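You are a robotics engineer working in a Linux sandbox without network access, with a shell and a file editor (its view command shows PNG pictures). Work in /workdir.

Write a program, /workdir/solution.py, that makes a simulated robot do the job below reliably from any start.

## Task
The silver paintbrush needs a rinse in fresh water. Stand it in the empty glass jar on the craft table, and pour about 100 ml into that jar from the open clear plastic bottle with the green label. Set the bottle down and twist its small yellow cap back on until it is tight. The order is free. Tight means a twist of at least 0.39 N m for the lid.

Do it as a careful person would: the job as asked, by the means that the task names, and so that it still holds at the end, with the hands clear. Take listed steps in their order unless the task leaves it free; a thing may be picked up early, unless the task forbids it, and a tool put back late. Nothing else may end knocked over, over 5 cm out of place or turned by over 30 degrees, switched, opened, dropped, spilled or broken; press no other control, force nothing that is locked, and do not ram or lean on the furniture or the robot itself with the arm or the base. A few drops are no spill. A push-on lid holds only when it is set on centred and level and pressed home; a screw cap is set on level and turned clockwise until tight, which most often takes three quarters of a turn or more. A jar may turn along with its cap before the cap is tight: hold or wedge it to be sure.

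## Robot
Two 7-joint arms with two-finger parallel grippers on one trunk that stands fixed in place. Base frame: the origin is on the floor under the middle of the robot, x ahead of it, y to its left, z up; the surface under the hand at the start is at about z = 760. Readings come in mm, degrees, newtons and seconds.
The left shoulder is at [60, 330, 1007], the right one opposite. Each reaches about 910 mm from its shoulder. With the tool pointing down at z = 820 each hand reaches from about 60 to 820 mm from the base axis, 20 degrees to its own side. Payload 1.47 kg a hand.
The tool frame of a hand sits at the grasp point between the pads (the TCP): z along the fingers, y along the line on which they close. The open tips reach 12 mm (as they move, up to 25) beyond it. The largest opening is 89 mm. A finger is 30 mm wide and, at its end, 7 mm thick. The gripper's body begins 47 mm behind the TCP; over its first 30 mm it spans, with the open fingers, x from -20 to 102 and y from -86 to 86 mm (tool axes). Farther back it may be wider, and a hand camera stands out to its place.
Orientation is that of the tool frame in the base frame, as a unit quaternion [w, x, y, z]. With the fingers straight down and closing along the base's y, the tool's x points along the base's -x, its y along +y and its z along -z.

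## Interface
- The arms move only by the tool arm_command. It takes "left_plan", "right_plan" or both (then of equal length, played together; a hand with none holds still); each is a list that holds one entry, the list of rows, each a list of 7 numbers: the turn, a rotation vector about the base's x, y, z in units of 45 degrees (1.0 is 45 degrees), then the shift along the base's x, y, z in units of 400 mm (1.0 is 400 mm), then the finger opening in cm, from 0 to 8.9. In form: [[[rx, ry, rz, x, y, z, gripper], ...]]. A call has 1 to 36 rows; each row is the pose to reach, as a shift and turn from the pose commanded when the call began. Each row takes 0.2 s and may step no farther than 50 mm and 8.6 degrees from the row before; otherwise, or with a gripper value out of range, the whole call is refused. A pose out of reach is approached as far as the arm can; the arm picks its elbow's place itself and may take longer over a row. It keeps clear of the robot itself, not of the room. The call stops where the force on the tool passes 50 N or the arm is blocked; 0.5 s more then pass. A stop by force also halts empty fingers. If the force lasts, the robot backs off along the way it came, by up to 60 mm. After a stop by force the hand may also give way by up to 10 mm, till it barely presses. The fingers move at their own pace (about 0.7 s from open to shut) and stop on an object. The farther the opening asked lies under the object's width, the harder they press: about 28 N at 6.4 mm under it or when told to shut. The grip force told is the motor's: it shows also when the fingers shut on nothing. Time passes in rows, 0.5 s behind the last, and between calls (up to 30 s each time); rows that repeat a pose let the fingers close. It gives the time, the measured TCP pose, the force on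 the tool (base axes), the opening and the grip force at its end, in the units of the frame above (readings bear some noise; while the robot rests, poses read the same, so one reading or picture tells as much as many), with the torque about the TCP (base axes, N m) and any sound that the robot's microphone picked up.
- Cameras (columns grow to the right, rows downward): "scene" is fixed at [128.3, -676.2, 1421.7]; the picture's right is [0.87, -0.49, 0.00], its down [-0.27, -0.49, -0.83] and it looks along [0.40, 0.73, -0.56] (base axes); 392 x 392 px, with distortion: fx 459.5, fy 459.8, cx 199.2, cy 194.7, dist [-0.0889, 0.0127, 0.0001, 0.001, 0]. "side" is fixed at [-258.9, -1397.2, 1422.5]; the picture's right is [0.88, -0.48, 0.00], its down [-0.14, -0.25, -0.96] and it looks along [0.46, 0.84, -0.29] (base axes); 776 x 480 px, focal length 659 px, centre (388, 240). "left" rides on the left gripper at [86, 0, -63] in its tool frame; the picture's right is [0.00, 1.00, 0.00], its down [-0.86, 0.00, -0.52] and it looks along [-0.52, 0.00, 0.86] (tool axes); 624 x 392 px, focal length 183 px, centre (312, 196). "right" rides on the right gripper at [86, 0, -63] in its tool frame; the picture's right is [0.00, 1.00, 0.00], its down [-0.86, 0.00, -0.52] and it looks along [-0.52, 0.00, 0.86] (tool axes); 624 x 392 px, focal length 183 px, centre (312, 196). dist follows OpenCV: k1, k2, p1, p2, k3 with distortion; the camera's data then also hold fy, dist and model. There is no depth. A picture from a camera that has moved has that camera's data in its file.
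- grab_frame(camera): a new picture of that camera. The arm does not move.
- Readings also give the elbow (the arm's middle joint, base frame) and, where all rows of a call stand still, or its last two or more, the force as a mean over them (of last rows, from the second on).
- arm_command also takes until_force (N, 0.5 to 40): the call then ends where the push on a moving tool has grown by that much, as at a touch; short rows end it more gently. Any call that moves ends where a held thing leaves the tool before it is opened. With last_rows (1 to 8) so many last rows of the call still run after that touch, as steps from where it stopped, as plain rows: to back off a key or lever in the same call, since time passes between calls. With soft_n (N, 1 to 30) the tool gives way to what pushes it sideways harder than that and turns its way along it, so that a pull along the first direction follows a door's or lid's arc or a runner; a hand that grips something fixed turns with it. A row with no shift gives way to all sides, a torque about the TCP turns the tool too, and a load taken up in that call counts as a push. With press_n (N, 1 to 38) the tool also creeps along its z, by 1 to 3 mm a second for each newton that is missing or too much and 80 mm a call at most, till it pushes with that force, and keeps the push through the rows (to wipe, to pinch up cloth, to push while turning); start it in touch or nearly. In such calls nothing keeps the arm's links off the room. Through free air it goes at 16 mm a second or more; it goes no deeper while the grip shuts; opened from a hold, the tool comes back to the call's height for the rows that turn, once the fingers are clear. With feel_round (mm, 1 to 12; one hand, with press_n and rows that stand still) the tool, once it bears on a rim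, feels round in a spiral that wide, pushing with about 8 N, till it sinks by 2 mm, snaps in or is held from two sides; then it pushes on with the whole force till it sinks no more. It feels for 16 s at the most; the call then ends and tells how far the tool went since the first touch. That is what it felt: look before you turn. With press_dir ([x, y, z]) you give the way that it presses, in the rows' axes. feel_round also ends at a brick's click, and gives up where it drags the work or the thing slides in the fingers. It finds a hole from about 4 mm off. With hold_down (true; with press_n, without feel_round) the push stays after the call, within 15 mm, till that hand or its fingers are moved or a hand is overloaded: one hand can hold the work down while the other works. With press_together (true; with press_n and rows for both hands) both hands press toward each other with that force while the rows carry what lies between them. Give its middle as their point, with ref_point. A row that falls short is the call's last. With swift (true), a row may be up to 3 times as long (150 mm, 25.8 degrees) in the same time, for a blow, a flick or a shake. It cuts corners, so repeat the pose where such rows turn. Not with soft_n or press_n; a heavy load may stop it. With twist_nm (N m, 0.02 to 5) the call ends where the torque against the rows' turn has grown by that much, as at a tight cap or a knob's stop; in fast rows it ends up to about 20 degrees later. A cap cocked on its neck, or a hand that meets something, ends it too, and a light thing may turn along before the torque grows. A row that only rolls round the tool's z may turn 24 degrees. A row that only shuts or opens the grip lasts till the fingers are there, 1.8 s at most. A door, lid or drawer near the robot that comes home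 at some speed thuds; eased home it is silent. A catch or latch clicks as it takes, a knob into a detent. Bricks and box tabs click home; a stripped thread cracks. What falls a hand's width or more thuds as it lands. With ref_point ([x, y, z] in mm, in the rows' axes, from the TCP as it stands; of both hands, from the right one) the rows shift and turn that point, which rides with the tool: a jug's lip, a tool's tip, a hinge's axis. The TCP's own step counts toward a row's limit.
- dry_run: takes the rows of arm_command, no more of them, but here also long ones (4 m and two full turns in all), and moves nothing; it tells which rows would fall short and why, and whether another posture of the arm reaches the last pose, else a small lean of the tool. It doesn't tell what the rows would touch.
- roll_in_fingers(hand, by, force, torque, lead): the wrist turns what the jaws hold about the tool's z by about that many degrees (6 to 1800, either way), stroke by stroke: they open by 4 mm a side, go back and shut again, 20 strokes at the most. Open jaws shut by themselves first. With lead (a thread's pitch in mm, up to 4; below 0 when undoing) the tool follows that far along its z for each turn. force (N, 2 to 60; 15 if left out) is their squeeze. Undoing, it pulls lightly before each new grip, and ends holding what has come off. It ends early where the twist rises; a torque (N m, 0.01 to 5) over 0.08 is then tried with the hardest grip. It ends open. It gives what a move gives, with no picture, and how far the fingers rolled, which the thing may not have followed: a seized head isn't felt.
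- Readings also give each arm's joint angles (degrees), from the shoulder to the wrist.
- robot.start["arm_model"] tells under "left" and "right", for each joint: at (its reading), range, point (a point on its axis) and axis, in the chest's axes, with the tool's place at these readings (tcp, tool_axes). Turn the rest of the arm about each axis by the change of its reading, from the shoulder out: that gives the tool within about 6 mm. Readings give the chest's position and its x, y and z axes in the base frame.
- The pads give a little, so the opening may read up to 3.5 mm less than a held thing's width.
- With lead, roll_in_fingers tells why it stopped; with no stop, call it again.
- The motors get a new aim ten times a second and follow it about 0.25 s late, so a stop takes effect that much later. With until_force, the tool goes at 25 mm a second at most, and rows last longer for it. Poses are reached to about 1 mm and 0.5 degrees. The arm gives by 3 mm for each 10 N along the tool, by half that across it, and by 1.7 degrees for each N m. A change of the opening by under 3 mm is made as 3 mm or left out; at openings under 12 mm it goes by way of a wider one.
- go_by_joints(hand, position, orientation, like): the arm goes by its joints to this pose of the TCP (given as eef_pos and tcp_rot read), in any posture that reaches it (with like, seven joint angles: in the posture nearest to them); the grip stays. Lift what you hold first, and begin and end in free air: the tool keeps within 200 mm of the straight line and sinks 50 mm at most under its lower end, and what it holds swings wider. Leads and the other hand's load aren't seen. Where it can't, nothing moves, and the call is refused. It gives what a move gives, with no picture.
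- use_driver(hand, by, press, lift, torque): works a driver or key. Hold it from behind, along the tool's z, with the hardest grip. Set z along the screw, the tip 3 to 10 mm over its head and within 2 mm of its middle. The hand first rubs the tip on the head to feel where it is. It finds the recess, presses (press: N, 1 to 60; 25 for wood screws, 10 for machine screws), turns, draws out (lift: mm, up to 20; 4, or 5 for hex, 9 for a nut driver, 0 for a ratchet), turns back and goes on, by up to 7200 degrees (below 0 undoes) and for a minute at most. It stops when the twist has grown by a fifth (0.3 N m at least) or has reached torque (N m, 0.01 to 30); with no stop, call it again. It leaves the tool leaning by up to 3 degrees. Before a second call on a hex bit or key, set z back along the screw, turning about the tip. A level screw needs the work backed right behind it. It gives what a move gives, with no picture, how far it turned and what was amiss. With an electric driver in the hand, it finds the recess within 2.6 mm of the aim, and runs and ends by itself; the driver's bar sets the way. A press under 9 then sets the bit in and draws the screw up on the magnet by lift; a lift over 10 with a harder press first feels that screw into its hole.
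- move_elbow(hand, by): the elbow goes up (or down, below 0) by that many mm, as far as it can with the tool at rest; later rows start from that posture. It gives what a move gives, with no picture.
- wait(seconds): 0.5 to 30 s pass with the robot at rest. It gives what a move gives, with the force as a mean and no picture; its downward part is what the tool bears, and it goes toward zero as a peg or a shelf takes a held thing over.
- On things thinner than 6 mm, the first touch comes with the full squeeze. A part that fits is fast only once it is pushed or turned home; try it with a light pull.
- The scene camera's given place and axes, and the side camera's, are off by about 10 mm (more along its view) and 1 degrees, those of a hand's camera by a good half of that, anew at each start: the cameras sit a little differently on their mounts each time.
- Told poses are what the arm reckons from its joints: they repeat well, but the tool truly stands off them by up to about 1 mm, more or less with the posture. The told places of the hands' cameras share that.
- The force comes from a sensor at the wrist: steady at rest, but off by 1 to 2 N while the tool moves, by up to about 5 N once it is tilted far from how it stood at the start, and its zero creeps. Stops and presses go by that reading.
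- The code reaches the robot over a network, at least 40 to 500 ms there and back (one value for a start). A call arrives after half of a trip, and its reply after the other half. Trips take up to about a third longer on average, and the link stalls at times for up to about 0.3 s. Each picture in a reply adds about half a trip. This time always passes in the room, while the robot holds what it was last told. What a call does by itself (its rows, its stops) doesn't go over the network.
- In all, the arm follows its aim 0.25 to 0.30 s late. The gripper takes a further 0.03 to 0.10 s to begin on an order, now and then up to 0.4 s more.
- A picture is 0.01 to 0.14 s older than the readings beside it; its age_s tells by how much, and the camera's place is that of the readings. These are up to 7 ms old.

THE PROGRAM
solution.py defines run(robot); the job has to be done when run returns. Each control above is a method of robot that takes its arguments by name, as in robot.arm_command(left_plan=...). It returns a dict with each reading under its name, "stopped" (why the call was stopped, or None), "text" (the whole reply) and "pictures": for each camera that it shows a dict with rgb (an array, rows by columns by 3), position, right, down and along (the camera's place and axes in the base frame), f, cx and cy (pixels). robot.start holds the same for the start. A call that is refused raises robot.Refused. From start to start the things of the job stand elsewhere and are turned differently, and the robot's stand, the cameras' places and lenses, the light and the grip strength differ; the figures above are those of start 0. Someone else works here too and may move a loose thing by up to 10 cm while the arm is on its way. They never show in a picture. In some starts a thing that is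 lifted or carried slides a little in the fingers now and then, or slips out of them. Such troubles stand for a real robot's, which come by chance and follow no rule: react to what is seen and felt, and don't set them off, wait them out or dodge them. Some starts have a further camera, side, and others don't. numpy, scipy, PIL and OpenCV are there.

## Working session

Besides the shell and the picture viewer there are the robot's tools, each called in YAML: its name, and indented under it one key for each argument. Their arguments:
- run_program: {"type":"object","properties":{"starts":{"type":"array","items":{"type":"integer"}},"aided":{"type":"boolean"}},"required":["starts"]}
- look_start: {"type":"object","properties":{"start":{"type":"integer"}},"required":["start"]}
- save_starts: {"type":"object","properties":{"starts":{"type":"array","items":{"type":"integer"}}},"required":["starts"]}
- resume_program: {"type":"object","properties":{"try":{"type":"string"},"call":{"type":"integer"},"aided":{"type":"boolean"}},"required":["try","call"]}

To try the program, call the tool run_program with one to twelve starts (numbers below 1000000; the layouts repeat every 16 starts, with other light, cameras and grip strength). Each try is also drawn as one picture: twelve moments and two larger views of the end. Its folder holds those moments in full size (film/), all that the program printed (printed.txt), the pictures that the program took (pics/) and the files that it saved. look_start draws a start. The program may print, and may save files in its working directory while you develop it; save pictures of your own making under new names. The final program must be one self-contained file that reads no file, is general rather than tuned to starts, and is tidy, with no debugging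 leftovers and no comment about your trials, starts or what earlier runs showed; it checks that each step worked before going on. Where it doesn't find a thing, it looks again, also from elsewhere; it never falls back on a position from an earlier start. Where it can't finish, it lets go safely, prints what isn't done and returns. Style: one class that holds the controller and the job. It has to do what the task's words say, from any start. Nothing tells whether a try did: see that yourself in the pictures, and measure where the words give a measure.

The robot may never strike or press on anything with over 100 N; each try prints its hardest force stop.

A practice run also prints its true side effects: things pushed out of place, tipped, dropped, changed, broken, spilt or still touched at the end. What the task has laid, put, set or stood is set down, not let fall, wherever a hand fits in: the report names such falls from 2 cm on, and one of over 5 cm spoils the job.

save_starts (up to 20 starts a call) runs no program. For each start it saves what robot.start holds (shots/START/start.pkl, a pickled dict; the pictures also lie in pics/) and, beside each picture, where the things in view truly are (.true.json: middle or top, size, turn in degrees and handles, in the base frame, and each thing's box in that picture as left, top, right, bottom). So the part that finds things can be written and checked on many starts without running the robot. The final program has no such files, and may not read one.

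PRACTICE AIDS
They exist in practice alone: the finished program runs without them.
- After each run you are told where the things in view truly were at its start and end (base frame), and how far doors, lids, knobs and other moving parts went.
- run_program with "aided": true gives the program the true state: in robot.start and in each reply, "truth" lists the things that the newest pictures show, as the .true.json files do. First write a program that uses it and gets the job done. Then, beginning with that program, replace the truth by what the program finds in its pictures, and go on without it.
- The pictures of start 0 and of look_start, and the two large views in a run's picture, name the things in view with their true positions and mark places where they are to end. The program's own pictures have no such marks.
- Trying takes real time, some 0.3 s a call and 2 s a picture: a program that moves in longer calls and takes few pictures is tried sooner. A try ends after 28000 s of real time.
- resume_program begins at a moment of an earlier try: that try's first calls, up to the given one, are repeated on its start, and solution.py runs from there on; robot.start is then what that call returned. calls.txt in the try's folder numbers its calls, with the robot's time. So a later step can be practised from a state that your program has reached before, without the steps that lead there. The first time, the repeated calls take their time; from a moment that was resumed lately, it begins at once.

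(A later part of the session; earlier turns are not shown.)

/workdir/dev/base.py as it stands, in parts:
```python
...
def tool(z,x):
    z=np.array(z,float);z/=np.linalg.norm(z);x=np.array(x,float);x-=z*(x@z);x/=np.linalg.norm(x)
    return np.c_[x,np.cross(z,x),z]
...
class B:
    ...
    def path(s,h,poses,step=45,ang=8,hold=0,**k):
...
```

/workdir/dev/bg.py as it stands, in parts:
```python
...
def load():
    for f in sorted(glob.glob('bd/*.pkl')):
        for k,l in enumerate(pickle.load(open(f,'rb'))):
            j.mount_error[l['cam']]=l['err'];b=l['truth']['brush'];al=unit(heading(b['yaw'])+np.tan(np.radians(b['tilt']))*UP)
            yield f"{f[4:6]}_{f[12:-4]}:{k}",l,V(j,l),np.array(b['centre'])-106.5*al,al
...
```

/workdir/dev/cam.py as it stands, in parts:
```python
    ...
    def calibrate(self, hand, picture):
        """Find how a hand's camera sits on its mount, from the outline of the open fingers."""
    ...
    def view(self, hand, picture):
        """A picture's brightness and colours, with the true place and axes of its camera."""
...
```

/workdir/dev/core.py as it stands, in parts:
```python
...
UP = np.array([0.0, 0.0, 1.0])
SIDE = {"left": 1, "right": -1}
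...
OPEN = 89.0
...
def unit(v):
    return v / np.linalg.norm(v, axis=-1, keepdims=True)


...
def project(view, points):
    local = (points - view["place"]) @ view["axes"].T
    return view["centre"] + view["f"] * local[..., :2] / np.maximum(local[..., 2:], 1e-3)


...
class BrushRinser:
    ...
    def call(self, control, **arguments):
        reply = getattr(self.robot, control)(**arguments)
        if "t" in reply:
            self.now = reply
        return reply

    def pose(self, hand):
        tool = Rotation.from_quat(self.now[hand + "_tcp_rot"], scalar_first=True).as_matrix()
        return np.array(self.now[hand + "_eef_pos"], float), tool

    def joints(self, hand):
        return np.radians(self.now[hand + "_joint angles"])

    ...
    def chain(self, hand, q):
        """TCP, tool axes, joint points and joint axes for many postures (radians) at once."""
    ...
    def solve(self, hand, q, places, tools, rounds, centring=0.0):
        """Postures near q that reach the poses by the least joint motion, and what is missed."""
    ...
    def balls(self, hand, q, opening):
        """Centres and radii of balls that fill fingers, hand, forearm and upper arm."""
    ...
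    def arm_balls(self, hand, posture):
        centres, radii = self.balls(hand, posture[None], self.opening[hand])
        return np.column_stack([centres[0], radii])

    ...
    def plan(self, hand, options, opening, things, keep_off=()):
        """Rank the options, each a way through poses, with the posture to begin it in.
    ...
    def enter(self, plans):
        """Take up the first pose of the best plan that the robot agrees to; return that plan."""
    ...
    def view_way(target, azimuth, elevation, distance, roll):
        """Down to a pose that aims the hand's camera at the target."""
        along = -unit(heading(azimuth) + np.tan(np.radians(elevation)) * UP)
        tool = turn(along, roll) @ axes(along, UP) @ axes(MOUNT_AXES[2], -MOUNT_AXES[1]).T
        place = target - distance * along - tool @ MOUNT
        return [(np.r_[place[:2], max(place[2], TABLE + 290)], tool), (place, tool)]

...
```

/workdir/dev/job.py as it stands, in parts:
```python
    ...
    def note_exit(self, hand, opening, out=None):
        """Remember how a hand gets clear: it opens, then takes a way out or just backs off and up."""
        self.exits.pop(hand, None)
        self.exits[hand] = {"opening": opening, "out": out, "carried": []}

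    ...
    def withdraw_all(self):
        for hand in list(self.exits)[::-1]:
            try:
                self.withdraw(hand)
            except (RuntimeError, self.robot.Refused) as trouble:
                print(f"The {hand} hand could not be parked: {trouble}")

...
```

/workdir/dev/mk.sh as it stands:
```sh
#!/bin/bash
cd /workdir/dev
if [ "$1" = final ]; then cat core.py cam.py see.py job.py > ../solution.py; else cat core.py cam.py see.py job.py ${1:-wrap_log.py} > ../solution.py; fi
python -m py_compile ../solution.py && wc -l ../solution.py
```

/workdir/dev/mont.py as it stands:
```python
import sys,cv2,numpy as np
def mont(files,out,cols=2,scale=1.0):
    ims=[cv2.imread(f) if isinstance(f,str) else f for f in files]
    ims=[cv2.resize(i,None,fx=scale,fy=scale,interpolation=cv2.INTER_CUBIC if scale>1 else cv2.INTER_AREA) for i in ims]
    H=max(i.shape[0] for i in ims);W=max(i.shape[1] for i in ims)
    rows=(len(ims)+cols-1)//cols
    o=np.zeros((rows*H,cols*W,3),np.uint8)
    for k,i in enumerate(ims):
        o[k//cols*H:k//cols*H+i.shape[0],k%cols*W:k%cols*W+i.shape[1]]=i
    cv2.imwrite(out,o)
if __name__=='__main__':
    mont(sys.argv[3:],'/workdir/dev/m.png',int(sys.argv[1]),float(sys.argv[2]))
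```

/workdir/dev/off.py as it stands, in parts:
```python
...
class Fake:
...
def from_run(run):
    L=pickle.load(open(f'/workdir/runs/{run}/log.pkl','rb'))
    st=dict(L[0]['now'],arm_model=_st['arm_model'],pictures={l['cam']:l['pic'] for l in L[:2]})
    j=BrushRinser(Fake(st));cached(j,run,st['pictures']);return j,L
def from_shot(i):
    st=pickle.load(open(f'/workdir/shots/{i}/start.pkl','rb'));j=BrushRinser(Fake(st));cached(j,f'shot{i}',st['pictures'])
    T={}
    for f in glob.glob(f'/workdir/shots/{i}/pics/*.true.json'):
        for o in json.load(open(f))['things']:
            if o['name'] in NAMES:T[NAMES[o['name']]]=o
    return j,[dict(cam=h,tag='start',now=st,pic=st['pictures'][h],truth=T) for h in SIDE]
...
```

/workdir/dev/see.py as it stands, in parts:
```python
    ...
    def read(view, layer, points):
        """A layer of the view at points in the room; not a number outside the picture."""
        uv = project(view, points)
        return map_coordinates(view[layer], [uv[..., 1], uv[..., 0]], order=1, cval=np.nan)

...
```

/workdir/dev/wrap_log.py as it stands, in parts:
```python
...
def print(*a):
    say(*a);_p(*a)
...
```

View /workdir/dev/m.png

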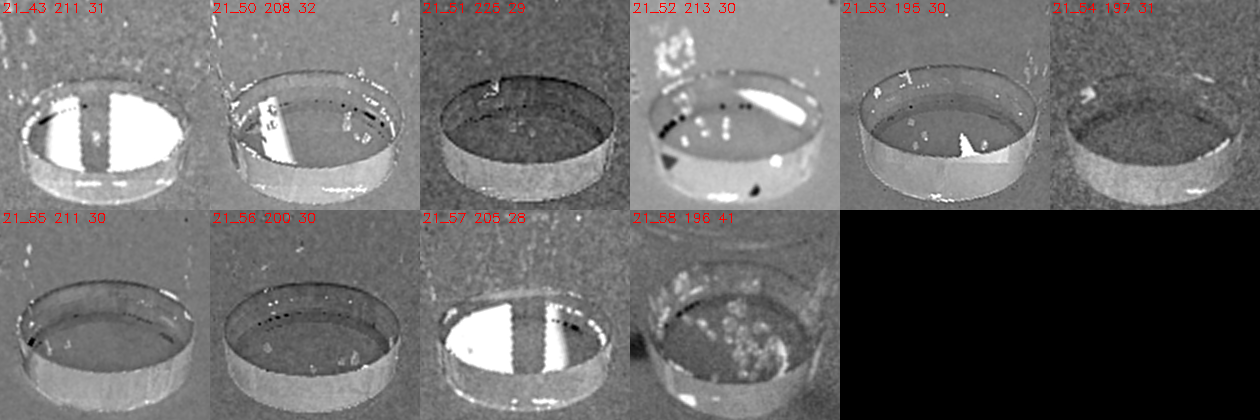

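```bash
cd /workdir/dev; grep -n -B22 -A14 "could not be parked" ../runs/021_start52/out.txt | cut -c1-230; echo; sed -n 1,40p ../runs/021_start57/out.txt | cut -c1-200
```

```text
144-   LOOK 30 right gauge<dose
145-     fit jar [ 305.  -314.6] [69.] err [-1.   2.4]
146-     water 86.0
147-80 arm l 125.2 [401.2, -217.3, 882.8] F [-0.1, 0.1, -2.6] w 60.0  
148-   LOOK 31 right gauge<dose
149-     fit jar [ 304.2 -313.3] [75.] err [-1.8  3.7]
150-     water 86.0
151-82 arm l 126.9 [401.2, -217.3, 882.8] F [-0.3, 0.2, -2.6] w 60.0  
152-   LOOK 32 right gauge<dose
153-     fit jar [ 304.2 -313.7] [70.] err [-1.8  3.3]
154-     water 94.8
155-84 arm l 130.6 [398.5, -219.6, 870.1] F [-0.4, 0.0, -2.4] w 60.0  
156-      T bottle [383.0, -235.0, 881.0] yaw -47.0 tilt 76
157-   LOOK 33 right gauge<dose
158-     fit jar [ 305.1 -314.7] [66.] err [-0.9  2.3]
159-     water 102.2
160-86 arm l 132.7 [386.2, -232.8, 883.7] F [-0.4, -0.2, -2.8] w 60.0  
161-      T bottle [374.0, -244.0, 901.0] yaw -50.0 tilt 56
162-   LOOK 34 right dose<pour
163-weighed 92 drift 20 seen 102
164-90 arm r 151.4 [314.5, -410.6, 828.5] F [-0.1, 0.2, -0.3] w 88.8  
165-91 arm r 154.6 [314.6, -411.1, 1050.1] F [0.2, 0.1, 0.0] w 88.8  
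166:The right hand could not be parked: no clear way was found
167-92 arm l 160.5 [374.4, -17.2, 981.6] F [-0.3, -0.5, -2.7] w 59.5  
168-      T bottle [379.0, -13.0, 1005.0] yaw -57.0 tilt 0
169-93 arm l 168.7 [374.6, -17.2, 843.6] F [-0.6, -0.3, -0.4] w 59.5 stopped in row 36 (left hand): the force on the tool changed by as much as was asked; the  
170-      T bottle [379.0, -13.0, 867.0] yaw -57.0 tilt 0
171-94 arm l 169.8 [374.5, -17.0, 843.6] F [-0.2, -0.3, 0.4] w 59.5 stopped in row 2 (left hand): the force on the tool changed by as much as was asked; the c 
172-95 arm l 171.2 [374.5, -17.0, 843.5] F [-0.4, -0.4, -0.1] w 88.8  
173-96 arm l 174.8 [436.6, 45.9, 1092.2] F [-0.4, -0.4, -0.1] w 88.8  
174-   LOOK 35 left withdraw<withdraw_all
175-     fit bottle [379.4 -13.2] [80.] err [ 1.4 -0.2]
176-98 go_ l 177.9 [309.8, 420.5, 1149.7] F [-0.2, -0.2, 0.6] w 88.8  
177-100 arm l 179.1 [310.0, 419.7, 1149.7] F [-0.4, -0.2, 0.5] w 88.8  
178-== STEP close_bottle 179.1
179-101 go_ r 183.9 [387.1, 94.5, 1049.5] F [-0.5, 0.4, -0.3] w 88.8  
180-   LOOK 36 right confirm<take

      T brush [626.0, 48.0, 777.0] yaw 90.0 tilt 10
      T bottle [555.0, -40.0, 866.0] yaw 97.0 tilt 0
      T jar [257.0, -64.0, 810.0] yaw -158.0 tilt 0
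      T cap [350.0, 170.0, 766.0] yaw -90.0 tilt 0
     fit jar [257.7 -64.3] [95. 81.] err [ 0.7 -0.3]
     fit bottle [556.6 -39.4] [51. 48.] err [1.6 0.6]
     fit cap [350.  170.4] [51. 65.] err [0.  0.4]
1 arm r 3.3 [359.8, -154.5, 1148.1] F [0.0, -0.1, 0.0] w 88.8  
2 arm r 4.3 [359.8, -154.5, 1148.1] F [0.1, 0.0, -0.2] w 88.8  
3 go_ r 6.2 [309.8, -421.5, 1150.0] F [0.0, -0.3, -0.7] w 88.8  
5 arm r 7.7 [310.3, -420.1, 1149.8] F [0.6, 0.3, -0.3] w 88.8  
6 arm l 8.8 [347.8, 180.3, 1197.1] F [0.3, 0.2, -0.1] w 88.8  
7 arm l 9.8 [347.8, 180.3, 1197.1] F [0.3, 0.2, 0.0] w 88.8  
8 go_ l 11.8 [310.0, 420.0, 1150.3] F [0.0, -0.1, 0.0] w 88.8  
10 arm l 13.3 [310.1, 420.0, 1150.2] F [0.4, 0.1, -0.2] w 88.8  
== STEP pour 13.3
11 go_ l 15.8 [469.6, 99.9, 1069.6] F [-0.1, 0.0, -0.4] w 88.8  
   LOOK 2 left survey<find
14 go_ l 19.2 [309.8, 420.8, 1150.6] F [0.3, -0.6, 0.0] w 88.8  
     fit bottle [555.6 -39.4] [89.] err [0.6 0.6]
16 go_ r 23.6 [556.2, -119.7, 1091.6] F [-2.5, -2.1, -1.8] w 88.8  
   LOOK 3 right confirm<take
     fit bottle [555.6 -39.8] [34.] err [0.6 0.2]
! pour 18 23.6 the bottle is not seen where it was ['take', 'confirm']
19 arm r 25.8 [555.7, -119.8, 1091.9] F [-2.4, -1.6, -1.9] w 88.8  
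20 arm r 26.9 [555.7, -119.8, 1091.9] F [-2.4, -1.6, -2.0] w 88.8  
21 go_ r 29.4 [310.0, -419.7, 1149.8] F [0.1, 0.2, -0.4] w 88.8  
23 arm r 30.8 [309.9, -419.5, 1149.9] F [-0.1, -0.2, -0.6] w 88.8  
== STEP pour 30.8
24 go_ r 34.1 [590.5, 0.3, 1069.8] F [0.2, 0.0, 0.0] w 88.8  
   LOOK 4 right survey<find
27 go_ r 38.2 [310.1, -420.0, 1149.7] F [-0.1, -0.1, -0.5] w 88.8  
     fit bottle [554.6 -38.8] [90.] err [-0.4  1.2]
29 go_ l 42.7 [555.3, 41.1, 1091.8] F [0.5, 0.4, -0.6] w 88.8  
   LOOK 5 left confirm<take
     fit bottle [556.2 -39.8] [97.] err [1.2 0.2]
32 arm l 44.8 [554.9, 41.2, 1092.2] F [0.5, 0.0, -0.6] w 88.8  
33 arm l 51.2 [556.0, 17.3, 956.6] F [0.5, 0.2, -1.0] w 88.8  
   LOOK 6 left confirm<take
     fit bottle [555.6 -39.8] [116.] err [0.6 0.2]
```

```bash
cd /workdir/dev; grep -n -B24 -A24 "did not get round" ../runs/021_start58/out.txt | cut -c1-230
```

```text
68-      T bottle [243.0, -32.0, 1001.0] yaw 135.0 tilt 0
69-52 arm r 111.7 [235.0, -29.9, 847.5] F [0.2, 0.2, -4.0] w 60.3 stopped in row 36 (right hand): the force on the tool changed by as much as was asked; the 
70-      T bottle [242.0, -31.0, 867.0] yaw 135.0 tilt 0
71-53 arm r 112.8 [235.0, -30.2, 847.6] F [0.4, 0.5, -4.0] w 60.3 stopped in row 2 (right hand): the force on the tool changed by as much as was asked; the  
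72-54 arm r 114.2 [235.4, -30.8, 847.4] F [0.2, 0.2, -0.4] w 88.7  
73-55 arm r 117.8 [319.6, -52.4, 1092.3] F [0.5, 0.2, -0.1] w 88.7  
74-   LOOK 12 right withdraw<withdraw_all
75-     fit bottle [242.2 -31.4] [109.] err [ 1.2 -0.4]
76-57 go_ r 120.8 [309.9, -420.6, 1150.3] F [0.3, 0.5, 0.1] w 88.7  
77-59 arm r 122.0 [309.8, -420.3, 1150.2] F [0.3, 0.4, 0.1] w 88.7  
78-== STEP pour 122.0
79-60 go_ r 123.6 [329.9, -259.6, 1069.7] F [0.1, -0.1, 0.4] w 88.7  
80-   LOOK 13 right survey<find
81-63 go_ r 125.7 [310.1, -420.3, 1150.6] F [0.4, 0.4, -0.2] w 88.7  
82-     fit jar [ 323.6 -381.2] [75.] err [-0.4 -0.2]
83-65 go_ r 129.2 [282.3, -100.3, 1092.1] F [0.3, 1.1, 0.0] w 88.7  
84-   LOOK 14 right confirm<take
85-     fit bottle [242.2 -32.4] [105.] err [ 1.2 -1.4]
86-68 arm r 130.8 [282.4, -100.5, 1092.2] F [0.5, 1.1, 0.2] w 88.7  
87-69 arm r 137.0 [270.2, -81.7, 957.0] F [0.5, 0.7, 0.0] w 88.7  
88-   LOOK 15 right confirm<take
89-     fit bottle [242.6 -33.8] [113.] err [ 1.6 -2.8]
90-71 arm r 143.2 [241.3, -32.8, 856.4] F [1.0, 0.8, 0.3] w 88.7 stopped in row 26 (right hand): the arm was blocked (forearm on something outside); the co ['the right forearm leant on something, up to 56 N', 'hardest press of bas
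91-      T jar [325.0, -378.0, 811.0] yaw 160.0 tilt 2
92:! pour 71 143.2 the fingers did not get round the bottle ['take']
93-72 arm r 144.2 [241.4, -32.9, 856.3] F [1.2, 0.9, 0.2] w 88.7  ['the right forearm leant on something, up to 8 N', 'hardest press of base, trunk or arm so far: 55 N']
94-73 arm r 147.6 [282.7, -100.7, 1091.5] F [0.4, 1.2, -0.6] w 88.7  ['the right forearm leant on something, up to 8 N', 'hardest press of base, trunk or arm so far: 55 N']
95-      T jar [324.0, -380.0, 810.0] yaw 159.0 tilt 0
96-74 go_ r 149.8 [309.3, -420.4, 1149.7] F [0.4, 0.4, 0.3] w 88.7  ['hardest press of base, trunk or arm so far: 55 N']
97-76 arm r 150.9 [309.6, -420.1, 1149.6] F [0.4, 0.5, 0.3] w 88.7  ['hardest press of base, trunk or arm so far: 55 N']
98-== STEP pour 150.9
99-77 go_ r 154.4 [320.2, -54.5, 1092.5] F [0.6, 0.3, 0.0] w 88.7  ['hardest press of base, trunk or arm so far: 55 N']
100-   LOOK 16 right confirm<take
101-     fit bottle [242.8 -31.8] [107.] err [ 1.8 -0.8]
102-80 arm r 156.0 [320.1, -54.6, 1092.6] F [0.8, 0.2, -0.4] w 88.7  ['hardest press of base, trunk or arm so far: 55 N']
103-81 arm r 162.2 [297.4, -46.4, 957.1] F [0.6, 0.1, -0.2] w 88.7  ['hardest press of base, trunk or arm so far: 55 N']
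104-   LOOK 17 right confirm<take
105-     fit bottle [239.4 -31.6] [113.] err [-1.6 -0.6]
106-83 arm r 168.8 [234.6, -30.5, 841.7] F [0.7, 0.3, -0.1] w 88.7  ['hardest press of base, trunk or arm so far: 55 N']
107-84 arm r 170.8 [234.9, -30.6, 841.9] F [0.9, 0.3, -0.1] w 60.3  ['hardest press of base, trunk or arm so far: 55 N']
108-85 arm r 172.9 [234.8, -30.5, 982.5] F [0.7, 0.4, -3.9] w 60.3  ['hardest press of base, trunk or arm so far: 55 N']
109-      T bottle [244.0, -33.0, 971.0] yaw 135.0 tilt 0
110-   LOOK 18 right bottle_has_slid<bring
111-! pour 86 172.9 the bottle has slid in the fingers ['bring']
112-87 arm r 179.8 [234.2, -30.7, 877.7] F [1.0, 0.5, -3.9] w 60.3 stopped in row 29 (right hand): the force on the tool changed by as much as was asked; the ['hardest press of base, trunk or arm so far: 55 N']
113-      T bottle [243.0, -33.0, 867.0] yaw 135.0 tilt 0
114-88 arm r 180.9 [234.0, -30.7, 877.7] F [0.9, 0.6, -3.9] w 60.3 stopped in row 2 (right hand): the force on the tool changed by as much as was asked; the  ['hardest press of base, trunk or arm so far: 55 N']
115-89 arm r 182.3 [233.9, -30.6, 877.8] F [0.9, 0.6, -0.3] w 88.7  ['hardest press of base, trunk or arm so far: 55 N']
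116-90 arm r 185.6 [320.0, -54.0, 1092.1] F [0.4, 0.5, -0.2] w 88.7  ['hardest press of base, trunk or arm so far: 55 N']
```

```bash
cd /workdir/dev; ls ../runs/021_start58 ../runs/021_start58/film; sed -n 66,74p ../runs/021_start58/calls.txt | cut -c1-400; grep -l "leant on" ../runs/*/out.txt; cat off.py
```

```text
../runs/021_start58:
calls.txt
film
film.png
log.pkl
out.txt
pics
printed.txt
solution.py

../runs/021_start58/film:
00_0s.png
01_23s.png
02_52s.png
03_83s.png
04_118s.png
05_151s.png
06_181s.png
07_233s.png
08_293s.png
09_364s.png
10_459s.png
11_574s.png
66 129.4 s dry_run
67 129.6 s grab_frame
68 130.8 s arm_command
69 137.0 s arm_command
70 137.2 s grab_frame
71 143.2 s arm_command
72 144.2 s arm_command
73 147.6 s arm_command
74 149.8 s go_by_joints
../runs/009_start13/out.txt
../runs/009_start14/out.txt
../runs/017_start30/out.txt
../runs/018_start39/out.txt
../runs/020_start30/out.txt
../runs/021_start51/out.txt
../runs/021_start58/out.txt
import pickle,glob,json,os,numpy as np,cv2,time
from mont import mont
src=''.join(open(f'/workdir/dev/{n}.py').read() for n in ('core','cam','see') if os.path.exists(f'/workdir/dev/{n}.py'))
exec(compile(src,'src','exec'))
np.set_printoptions(precision=2,suppress=True,linewidth=200)
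NAMES={'rinsing jar':'jar','water bottle':'bottle','lid':'cap','round paintbrush':'brush'}
_st=pickle.load(open('/workdir/shots/0/start.pkl','rb'))
class Fake:
    def __init__(s,start): s.start=start
def cached(j,key,pics):
    f='/workdir/dev/cal/'+key+'.npy';os.makedirs('/workdir/dev/cal',exist_ok=True)
    if os.path.exists(f): j.mount_error=dict(zip(SIDE,np.load(f)))
    else:
        for h in SIDE:j.calibrate(h,pics[h])
        np.save(f,[j.mount_error[h] for h in SIDE])
def from_run(run):
    L=pickle.load(open(f'/workdir/runs/{run}/log.pkl','rb'))
    st=dict(L[0]['now'],arm_model=_st['arm_model'],pictures={l['cam']:l['pic'] for l in L[:2]})
    j=BrushRinser(Fake(st));cached(j,run,st['pictures']);return j,L
def from_shot(i):
    st=pickle.load(open(f'/workdir/shots/{i}/start.pkl','rb'));j=BrushRinser(Fake(st));cached(j,f'shot{i}',st['pictures'])
    T={}
    for f in glob.glob(f'/workdir/shots/{i}/pics/*.true.json'):
        for o in json.load(open(f))['things']:
            if o['name'] in NAMES:T[NAMES[o['name']]]=o
    return j,[dict(cam=h,tag='start',now=st,pic=st['pictures'][h],truth=T) for h in SIDE]
def V(j,l):
    j.now=l['now'];v=j.view(l['cam'],l['pic']);v['rgb']=l['pic']['rgb'];return v
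def tp(l,k): return np.r_[l['truth'][k]['centre'][:2],760.]
def plane(v,o,u,w,ur,wr,s,im=None):
    U,W=np.meshgrid(np.arange(ur[0],ur[1],1/s),np.arange(wr[0],wr[1],1/s))
    m=project(v,np.asarray(o)+U[...,None]*np.asarray(u)+W[...,None]*np.asarray(w)).astype(np.float32)
    return cv2.remap(np.ascontiguousarray(v['rgb'][...,::-1]) if im is None else im,m[...,0],m[...,1],cv2.INTER_CUBIC)
def ring(c,r,z,n=72): return c+r*heading(np.arange(n)*360/n)+z*UP
def crop(v,pts,size=300,draw=(),pad=1.25,im=None):
    u=project(v,pts).reshape(-1,2);c=(u.min(0)+u.max(0))/2;h=max(np.ptp(u,axis=0).max()/2*pad,10);s=size/2/h
    M=np.array([[s,0,size/2-s*c[0]],[0,s,size/2-s*c[1]]])
    o=cv2.warpAffine(np.ascontiguousarray(v['rgb'][...,::-1]) if im is None else im,M,(size,size),flags=cv2.INTER_CUBIC)
    for d in draw:
        for p in project(v,d).reshape(-1,2)@M[:,:2].T+M[:,2]:
            if np.abs(p).max()<5000:cv2.circle(o,(int(p[0]*16),int(p[1]*16)),12,(0,0,255),-1,16,4)
    return o
RUNS=[r for r in sorted(os.path.basename(os.path.dirname(f)) for f in glob.glob('/workdir/runs/*/log.pkl')) if r[:3]>='008']
```

```bash
cd /workdir/dev; for r in 017_start30 018_start39 020_start30 021_start51; do echo == $r; grep -m2 -B5 -A2 "leant on" ../runs/$r/out.txt | cut -c1-330 | head -12; done; grep -h "leant on" ../runs/021_start58/out.txt | head -1
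```

```text
== 017_start30
     fit bottle [328.    2.6] [107.] err [ 0.  -0.4]
14 arm r 15.1 [367.5, -66.9, 1091.9] F [-0.1, -2.1, 0.9] w 88.8  
15 arm r 21.1 [356.1, -46.3, 956.9] F [-0.3, -1.9, 1.0] w 88.8  
   LOOK 3 right confirm<take
     fit bottle [325.6   4.2] [110.] err [-2.4  1.2]
17 arm r 27.4 [326.4, 9.8, 846.6] F [-0.2, -2.0, 0.9] w 88.8  ['the right forearm leant on something, up to 34 N', 'hardest press of base, trunk or arm so far: 34 N']
      T jar [320.0, -338.0, 811.0] yaw -84.0 tilt 2
18 arm r 29.1 [325.7, 9.0, 846.5] F [2.8, -0.1, 7.8] w 58.9  ['the right forearm leant on something, up to 36 N', 'hardest press of base, trunk or arm so far: 36 N']
19 arm r 31.1 [322.5, 8.1, 981.7] F [-0.7, -1.5, -3.0] w 58.9  ['the right forearm leant on something, up to 8 N', 'hardest press of base, trunk or arm so far: 36 N']
      T bottle [326.0, 3.0, 1002.0] yaw -76.0 tilt 0
== 018_start39
29 arm l 54.1 [307.2, -152.2, 1050.2] F [0.0, 0.0, -0.3] w 88.8  
30 go_ l 56.5 [310.2, 420.5, 1149.7] F [0.4, -0.2, -0.1] w 88.8  
32 arm l 57.6 [310.4, 420.1, 1149.7] F [0.2, 0.1, -0.3] w 88.8  
33 arm r 60.6 [421.0, -10.8, 982.1] F [0.8, -0.6, -4.1] w 59.5  
      T bottle [423.0, -17.0, 1006.0] yaw 93.0 tilt 0
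34 arm r 68.5 [423.6, -9.4, 844.2] F [0.6, -0.4, -4.0] w 59.5  ['the right forearm leant on something, up to 30 N']
      T bottle [425.0, -16.0, 868.0] yaw 93.0 tilt 1
35 arm r 69.8 [426.8, -9.3, 845.1] F [0.7, -0.5, -3.9] w 59.5 stopped in row 2 (right hand): the arm was blocked (forearm on something outside); the com ['the right forearm leant on something, up to 57 N', 'hardest press of base, trunk or arm so far: 56 N']
      T bottle [428.0, -16.0, 869.0] yaw 93.0 tilt 2
      T jar [342.0, -284.0, 812.0] yaw 128.0 tilt 3
== 020_start30
     fit bottle [327.2   2. ] [110.] err [-0.8 -1. ]
14 arm r 16.6 [367.5, -66.9, 1092.1] F [-0.1, -1.9, 0.9] w 88.8  
15 arm r 22.7 [355.2, -47.0, 957.1] F [-0.3, -1.7, 1.1] w 88.8  
   LOOK 3 right confirm<take
     fit bottle [327.2   4.4] [111.] err [-0.8  1.4]
17 arm r 28.9 [326.3, 9.4, 844.1] F [-0.3, -1.9, 0.8] w 88.8  ['the right forearm leant on something, up to 18 N']
18 arm r 30.6 [325.8, 9.5, 843.8] F [1.4, -0.5, 5.5] w 58.9  ['the right forearm leant on something, up to 28 N']
19 arm r 32.6 [324.9, 8.1, 982.3] F [-0.2, -1.8, -3.1] w 58.9  
      T bottle [328.0, 3.0, 1005.0] yaw -76.0 tilt 0
== 021_start51
29 arm l 53.0 [441.2, -299.8, 1049.3] F [-1.3, -0.9, 0.9] w 88.8  
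30 go_ l 56.1 [309.5, 420.0, 1149.9] F [-0.6, -0.5, 0.7] w 88.8  
32 arm l 57.0 [309.7, 419.8, 1150.2] F [-0.5, -0.4, 0.7] w 88.8  
33 arm r 60.7 [215.0, -101.5, 982.6] F [0.3, -1.2, -4.5] w 58.8  
      T bottle [220.0, -105.0, 1007.0] yaw -107.0 tilt 0
34 arm r 68.5 [220.0, -99.9, 846.3] F [-0.4, -0.9, -4.2] w 58.8 stopped in row 36 (right hand): the arm was blocked (forearm on something outside); the co ['the right forearm leant on something, up to 56 N', 'hardest press of base, trunk or arm so far: 55 N']
      T bottle [225.0, -103.0, 871.0] yaw -106.0 tilt 2
      T jar [344.0, -315.0, 812.0] yaw 170.0 tilt 3
35 arm r 69.8 [223.1, -98.8, 842.8] F [0.9, -1.6, -1.5] w 58.8 stopped in row 4 (right hand): the force on the tool changed by as much as was asked; the  ['the right forearm leant on something, up to 48 N', 'hardest press of base, trunk or arm so far: 55 N']
      T bottle [227.0, -102.0, 867.0] yaw -106.0 tilt 3
      T jar [346.0, -315.0, 813.0] yaw 171.0 tilt 5
71 arm r 143.2 [241.3, -32.8, 856.4] F [1.0, 0.8, 0.3] w 88.7 stopped in row 26 (right hand): the arm was blocked (forearm on something outside); the co ['the right forearm leant on something, up to 56 N', 'hardest press of base, trunk or arm so far: 55 N']
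```

```bash
cd /workdir/dev; cat > fa.py <<'E'
from off import *
for run,idx,hold,jar in(('021_start58',15,[241.3,-32.8,856.4],[324,-381]),('017_start30',3,[326.4,9.8,846.6],[320,-338]),('020_start30',3,[326.3,9.4,844.1],[320,-338])):
    j,L=from_run(run);j.now=L[idx]['now'];h='right'
    j.at['jar']=np.r_[jar,760.]
    q=j.joints(h)[None];p,tool=j.pose(h)
    print(run,'q',np.degrees(q[0]),'elbow',j.now['right_elbow'],'true jar',L[idx]['truth']['jar']['centre'],'at',L[idx]['at']['jar'])
    for s in np.linspace(0,1,9):
        q,m=j.solve(h,q,(p+s*(hold-p))[None],tool[None],4)
    c,r=j.balls(h,q,89)
    tcp,_,pts,hg=j.chain(h,q)
    print(' q',np.degrees(q[0]));print(' pts',pts[0].round())
    out=np.linalg.norm(c[0,:,:2]-jar,axis=1);gap=np.hypot(np.maximum(out-44,0),np.maximum(c[0,:,2]-861,0))-r
    print(np.c_[c[0],r,gap][-10:].round())
E
python fa.py; python - <<'E'
import pickle
s=pickle.load(open('/workdir/shots/0/start.pkl','rb'));print(s['arm_model']['right'])
E
```

```text
021_start58 q [  93.7  -71.1  -90.8  155.1   12.4   52.  -106.9] elbow [130.0, -603.8, 1101.0] true jar [324.0, -381.0, 810.0] at [ 323.6 -381.2  760. ]
 q [ 111.05  -74.76 -110.29  155.82    8.12   35.58 -119.13]
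 pts [[  60. -330. 1007.]
 [  60. -330. 1007.]
 [ 161. -594. 1084.]
 [ 209. -580. 1067.]
 [ 303. -275.  922.]
 [ 303. -275.  922.]
 [ 315. -162.  874.]]
[[ 268.  -79.  950.   20.  258.]
 [ 287. -113.  930.   15.  222.]
 [ 303. -275.  922.   56.   33.]
 [ 300. -335.  947.   52.   34.]
 [ 296. -395.  971.   52.   58.]
 [ 293. -455.  996.   55.   85.]
 [ 289. -515. 1020.   62.  123.]
 [ 209. -580. 1067.   85.  192.]
 [ 164. -505. 1049.   75.  171.]
 [ 120. -430. 1031.   75.  163.]]
017_start30 q [ 112.7  -69.8  -95.6  136.8   15.8   53.1 -108.1] elbow [214.9, -565.1, 1103.9] true jar [320.0, -340.0, 810.0] at [ 318.67 -341.2   760.  ]
 q [ 126.96  -77.54 -110.34  136.8    12.08   39.4  -118.43]
 pts [[  60. -330. 1007.]
 [  60. -330. 1007.]
 [ 232. -558. 1070.]
 [ 274. -532. 1053.]
 [ 389. -232.  911.]
 [ 389. -232.  911.]
 [ 401. -119.  864.]]
[[ 353.  -36.  941.   20.  251.]
 [ 372.  -70.  920.   15.  222.]
 [ 389. -232.  911.   56.   41.]
 [ 382. -291.  937.   52.   31.]
 [ 374. -351.  962.   52.   50.]
 [ 367. -410.  987.   55.   78.]
 [ 359. -470. 1013.   62.  116.]
 [ 274. -532. 1053.   85.  162.]
 [ 210. -471. 1039.   75.  145.]
 [ 145. -411. 1025.   75.  144.]]
020_start30 q [ 112.4  -69.6  -95.5  137.    15.9   53.1 -108.2] elbow [213.8, -565.9, 1105.0] true jar [320.0, -340.0, 810.0] at [ 318.67 -341.2   760.  ]
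 q [ 127.    -77.63 -110.69  136.8    12.13   39.25 -118.8 ]
 pts [[  60. -330. 1007.]
 [  60. -330. 1007.]
 [ 232. -558. 1070.]
 [ 274. -532. 1052.]
 [ 389. -232.  909.]
 [ 389. -232.  909.]
 [ 401. -119.  862.]]
[[ 353.  -37.  938.   20.  250.]
 [ 372.  -70.  917.   15.  221.]
 [ 389. -232.  909.   56.   39.]
 [ 381. -292.  935.   52.   29.]
 [ 374. -351.  960.   52.   48.]
 [ 367. -411.  986.   55.   77.]
 [ 359. -470. 1011.   62.  115.]
 [ 274. -532. 1052.   85.  161.]
 [ 210. -471. 1038.   75.  144.]
 [ 146. -411. 1025.   75.  144.]]
{'at': [70.54, -25.7, -27.51, 97.98, -12.04, 104.96, -137.54], 'range': [[-175.0, 175.0], [-116.0, 118.0], [-175.0, 175.0], [-3.0, 181.0], [-175.0, 175.0], [-95.0, 178.0], [-175.0, 175.0]], 'point': [[60.0, -330.0, 0.0], [60.0, -330.0, 0.0], [17.7, -449.8, 264.0], [54.5, -418.3, 284.2], [295.8, -220.4, 445.1], [295.8, -220.4, 445.1], [352.0, -169.5, 348.0]], 'axis': [[0.0, 0.0, 1.0], [-0.9429, 0.3331, 0.0], [-0.1445, -0.4089, 0.9011], [-0.6977, 0.6878, 0.2003], [0.7149, 0.6507, 0.2559], [-0.6728, 0.7398, -0.0015], [-0.0007, -0.0026, -1.0]], 'slides': [False, False, False, False, False, False, False], 'tcp': [351.9, -169.9, 198.2], 'tool_axes': [[-1.0, 0.003, 0.0007], [0.003, 1.0, -0.0026], [-0.0007, -0.0026, -1.0]]}
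```

View /workdir/runs/021_start58/film.png

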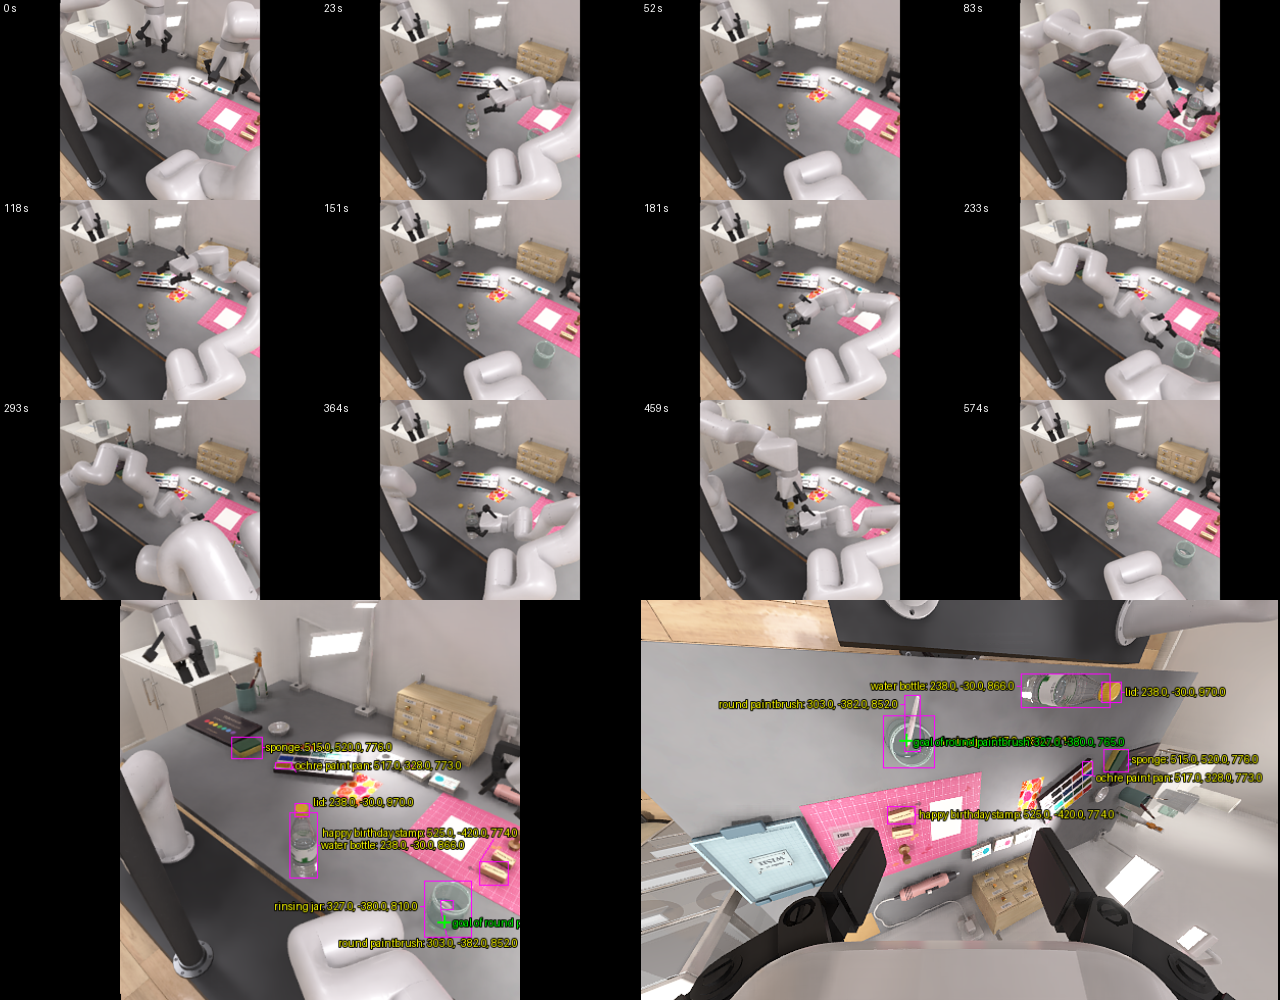

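```bash
cd /workdir/dev; cat > fb.py <<'E'
from off import *
ims=[]
for i in range(0,20):
    f=f'/workdir/shots/{i}/start.pkl'
    if not os.path.exists(f):continue
    st=pickle.load(open(f,'rb'))
    if 'side' not in st['pictures']:continue
    j=BrushRinser(Fake(st));p=st['pictures']['side']
    v=dict(place=np.array(p['position']),axes=np.array([p['right'],p['down'],p['along']]),f=p['f'],centre=np.array([p['cx'],p['cy']])-0.5)
    S=3;im=cv2.resize(p['rgb'][...,::-1],None,fx=S,fy=S,interpolation=cv2.INTER_CUBIC)
    for h in SIDE:
        B=j.arm_balls(h,j.joints(h))[-10:]
        _,_,pts,hg=j.chain(h,j.joints(h)[None])
        for b in B:
            u=(project(v,b[:3])+.5)*S;r=b[3]*p['f']/((b[:3]-v['place'])@v['axes'][2])*S
            cv2.circle(im,tuple(np.int32(u)),int(r),(0,0,255),1)
        a,b=(np.int32((project(v,x)+.5)*S) for x in(pts[0,5],pts[0,5]+100*hg[0,5]));cv2.arrowedLine(im,tuple(a),tuple(b),(255,0,0),2)
    u=np.int32(project(v,np.array([250,-150,1300.]))*S)
    ims.append(im[max(u[1]-350,0):max(u[1]-350,0)+600,max(u[0]-400,0):max(u[0]-400,0)+750])
    if len(ims)==4:break
mont(ims,'m.png',2,1)
E
python fb.py
```

```text
(no output)
```

View /workdir/dev/m.png

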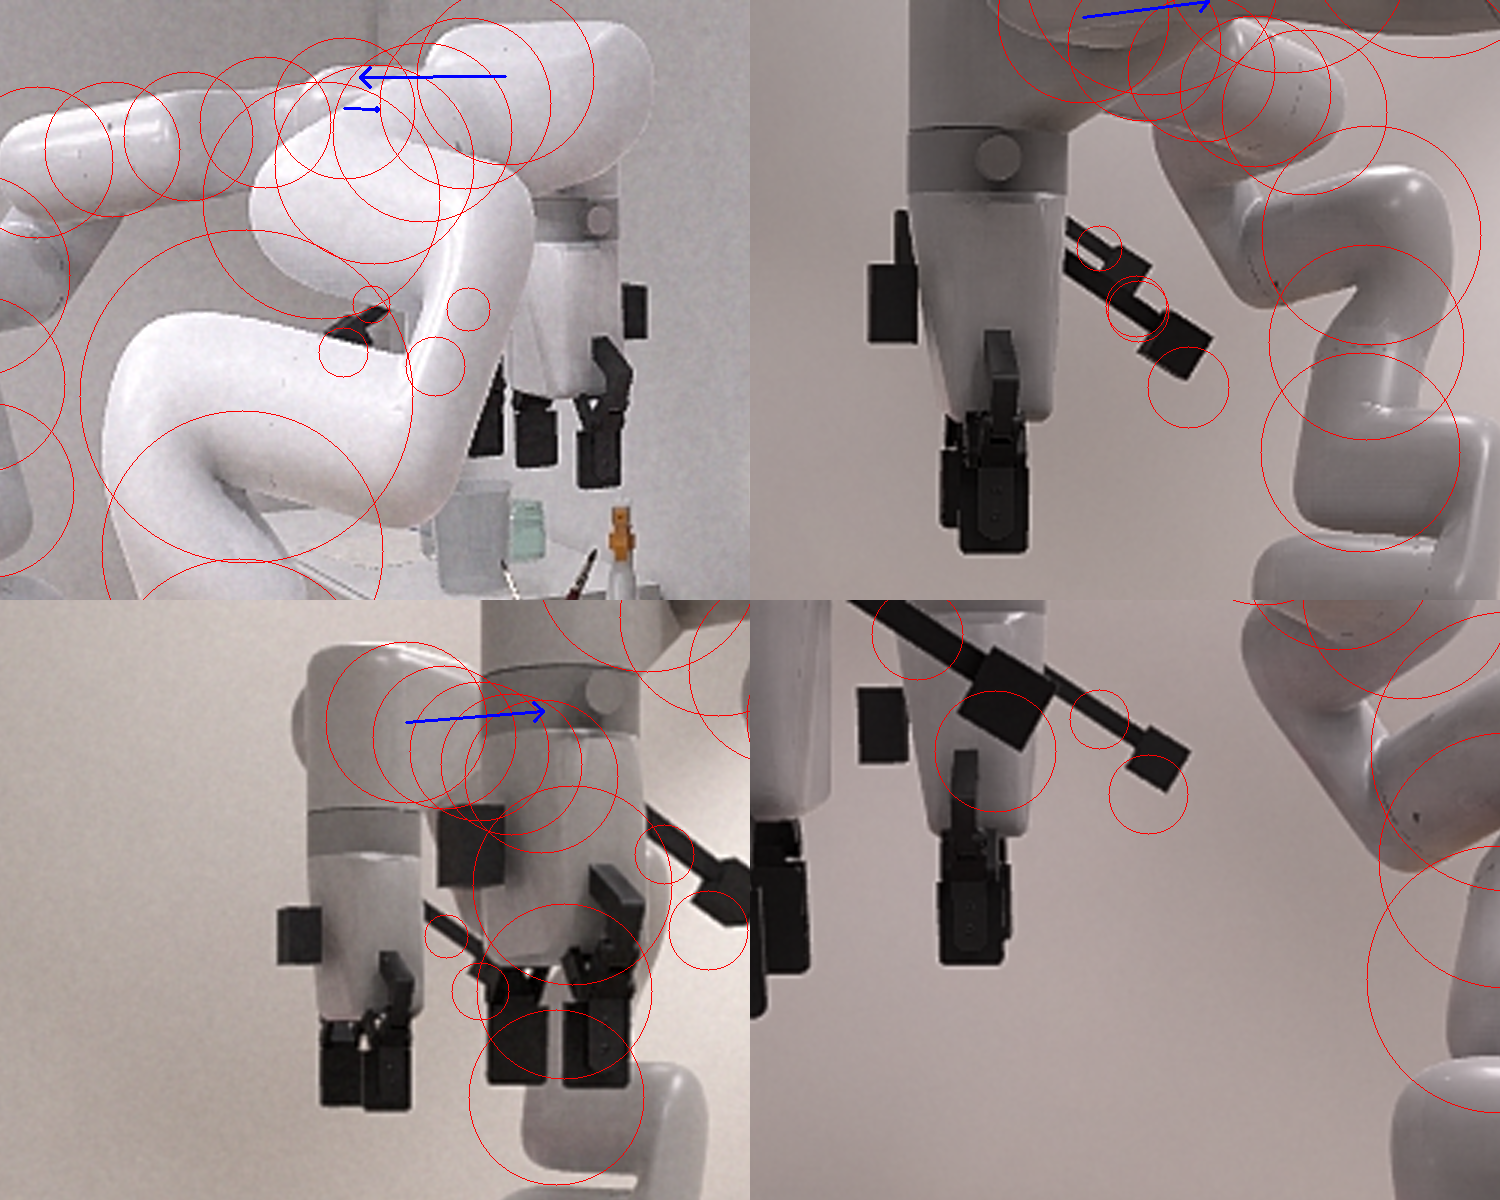

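```bash
cd /workdir/dev; cat > wrap_arm.py <<'E'


import pickle
def run(robot):
    j=BrushRinser(robot);log=[]
    for h in SIDE:j.calibrate(h,robot.start['pictures'][h])
    for h in SIDE:j.note_exit(h,OPEN,[j.aim[h]])
    j.withdraw_all()
    def goq(h,q):
        p,t,_,_=j.chain(h,np.radians([q]))
        try:
            j.call('go_by_joints',hand=h,position=p[0].tolist(),orientation=Rotation.from_matrix(t[0]).as_quat(scalar_first=True).tolist(),like=list(map(float,q)))
        except robot.Refused as e:print('refused',q,e);return
        j.aim[h]=j.pose(h);print(h,q,j.now[h+'_joint angles'])
    def shot():
        for c in('left','scene','side'):
            if c in robot.start['pictures']:
                r=j.call('grab_frame',camera=c);p=r['pictures'][c]
                v=j.view(c,p) if c=='left' else dict(place=np.array(p['position']),axes=np.array([p['right'],p['down'],p['along']]),f=p['f'],centre=np.array([p['cx'],p['cy']])-0.5)
                v={k:v[k] for k in('place','axes','f','centre')};v['rgb']=p['rgb'];v['cam']=c;v['q']={h:j.joints(h) for h in SIDE};log.append(v)
    target=np.array([250,-330,1300.])
    way=j.view_way(target,80,2,480,0)
    j.enter(j.plan('left',[{'way':[w[1]]*2} for w in [j.view_way(target,a,2,480,r) for a in(70,85,100) for r in(0,180)]],OPEN,[]))
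    for q in([0,-10,0,90,0,90,0],[0,-10,0,90,90,60,0],[0,-10,0,90,-90,60,0],[-90,-30,0,150,0,90,0],[-90,-40,90,90,0,30,0],[-90,-40,90,90,-90,30,0],[-45,0,0,120,0,30,0]):
        goq('right',q);shot()
    pickle.dump(log,open('arm.pkl','wb'))
E
./mk.sh wrap_arm.py; python - <<'E'
import pickle,glob
print([f.split('/')[-2] for f in glob.glob('/workdir/shots/*/start.pkl') if 'side' in pickle.load(open(f,'rb'))['pictures']])
E
```

```text
1226 ../solution.py
['3', '23', '33', '8', '5', '17', '35', '26', '27', '21', '9', '2', '11', '25', '13', '6', '14', '19', '29', '30', '24', '7', '0', '31', '22', '20', '10', '18', '15', '32', '12', '16', '4', '1', '28', '34']
```

run_program:
  starts: [0]
  aided: true

```text
start 0: the program ran to its end; ended at 40 s after 42 calls; force stops 0; side effects: none; picture: runs/022_start0/film.png
truly, at the start (base frame, mm): round paintbrush middle [626.0, -52.0, 777.0], turned 90.0 degrees; rinse jar top [324.0, -156.0, 765.0], turned -31.0 degrees; water bottle middle [421.0, -47.0, 866.0], turned -77.0 degrees; rinsing jar middle [324.0, -156.0, 810.0], turned -31.0 degrees; lid middle [350.0, 70.0, 766.0], turned -90.0 degrees
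truly, at the end (base frame, mm): round paintbrush middle [626.0, -52.0, 777.0], turned 90.0 degrees; rinse jar top [324.0, -156.0, 765.0], turned -31.0 degrees; water bottle middle [421.0, -47.0, 866.0], turned -77.0 degrees; rinsing jar middle [324.0, -156.0, 810.0], turned -31.0 degrees; stamp press lid middle [574.0, -812.0, 777.0], turned to -0.2 degrees (shut 0.0, open 178.0); clear smile stamp middle [552.0, -666.0, 764.0], turned -94.0 degrees; stamp press middle [580.0, -812.0, 772.0], turned -90.0 degrees; clear party stamp middle [598.0, -669.0, 764.0], turned -94.0 degrees; clear yay stamp middle [556.0, -618.0, 764.0], turned -94.0 degrees; clear stamp sheet middle [600.0, -645.0, 762.0], turned -94.0 degrees; clear for you stamp middle [602.0, -621.0, 764.0], turned -94.0 degrees; clear cheers stamp middle [644.0, -672.0, 764.0], turned -94.0 degrees; clear hooray stamp middle [647.0, -624.0, 764.0], turned -94.0 degrees; happy birthday stamp middle [525.0, -520.0, 774.0], turned -86.0 degrees; thank you stamp middle [585.0, -525.0, 774.0], turned -96.0 degrees; ink blending tool middle [660.0, -530.0, 793.0], turned -90.0 degrees
truly, parts that move: stamp press lid turns from 0 (shut) to 178 (open) degrees: -0.2 at the start, -0.2 to -0.2 on the way, -0.2 at the end
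right [0, -10, 0, 90, 0, 90, 0] [1.4, -10.0, -1.2, 89.9, -0.3, 90.0, 0.4]
right [0, -10, 0, 90, 90, 60, 0] [3.3, -10.1, -2.7, 90.0, 89.4, 59.3, 0.1]
right [0, -10, 0, 90, -90, 60, 0] [-5.5, -9.9, 4.5, 90.0, -89.0, 59.1, -0.1]
right [-90, -30, 0, 150, 0, 90, 0] [-87.6, -30.0, -2.3, 150.0, -0.6, 90.2, 1.1]
right [-90, -40, 90, 90, 0, 30, 0] [-90.0, -39.9, 90.2, 89.8, -0.6, 30.3, 0.5]
right [-90, -40, 90, 90, -90, 30, 0] [-93.3, -25.9, 106.1, 90.7, -103.0, 43.1, -1.5]
right [-45, 0, 0, 120, 0, 30, 0] [-53.8, 0.0, 8.8, 120.1, 0.3, 29.9, -0.3]
```

```bash
cd /workdir/dev; cat > fc.py <<'E'
from off import *
import sys
j,_=from_shot(0)
A=pickle.load(open('../runs/022_start0/arm.pkl','rb'))
def model(j,h,q):
    _,_,P,H=j.chain(h,q[None]);P,H=P[0],H[0];B=[]
    # joint point, (axis along, amount), (axis across, amount), radius
    for along,across,r in FORE:B.append([*P[5]-along*H[4]+across*H[5],r])
    for k,across,r in PLATE:B.append([*P[3]+k*(P[5]-342*H[4]-P[3])+across*H[3],r])
    for along,across,r in UPPER:B.append([*P[1]+along*H[2]+across*H[1],r])
    return np.array(B),P,H
FORE=[(0,0,48),(0,-60,45),(60,-65,40),(120,-40,42),(180,-5,45),(250,0,48),(320,0,48)]
PLATE=[(1,60,45),(0,95,50),(0,45,55),(0,0,55)]
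UPPER=[(200,0,50),(120,0,55),(120,60,55),(0,95,55)]
exec(open('cand.py').read()) if os.path.exists('cand.py') else 0
ims=[]
for v in A:
    if v['cam']!=sys.argv[1]:continue
    B,P,H=model(j,'right',v['q']['right'])
    u=project(v,B[:,:3]);c=(u.min(0)+u.max(0))/2;hh=np.ptp(u,axis=0).max()/2*1.5;size=700;s=size/2/hh
    M=np.array([[s,0,size/2-s*c[0]],[0,s,size/2-s*c[1]]])
    im=cv2.warpAffine(np.ascontiguousarray(v['rgb'][...,::-1]),M,(size,size),flags=cv2.INTER_CUBIC)
    T=lambda x:project(v,x)@M[:,:2].T+M[:,2]
    for b in B:
        d=unit(b[:3]-v['place']);a=unit(np.cross(d,UP));e=np.cross(d,a);t=np.arange(0,6.3,0.15)[:,None]
        cv2.polylines(im,[np.int32(T(b[:3]+b[3]*(np.cos(t)*a+np.sin(t)*e)))],True,(0,0,255),1)
    for k in(1,3,5):cv2.arrowedLine(im,tuple(np.int32(T(P[k]))),tuple(np.int32(T(P[k]+100*H[k]))),(255,0,0),2)
    ims.append(im)
mont([ims[int(i)] for i in sys.argv[2]],'m.png',2,1)
E
python fc.py left 0134
```

```text
(no output)
```

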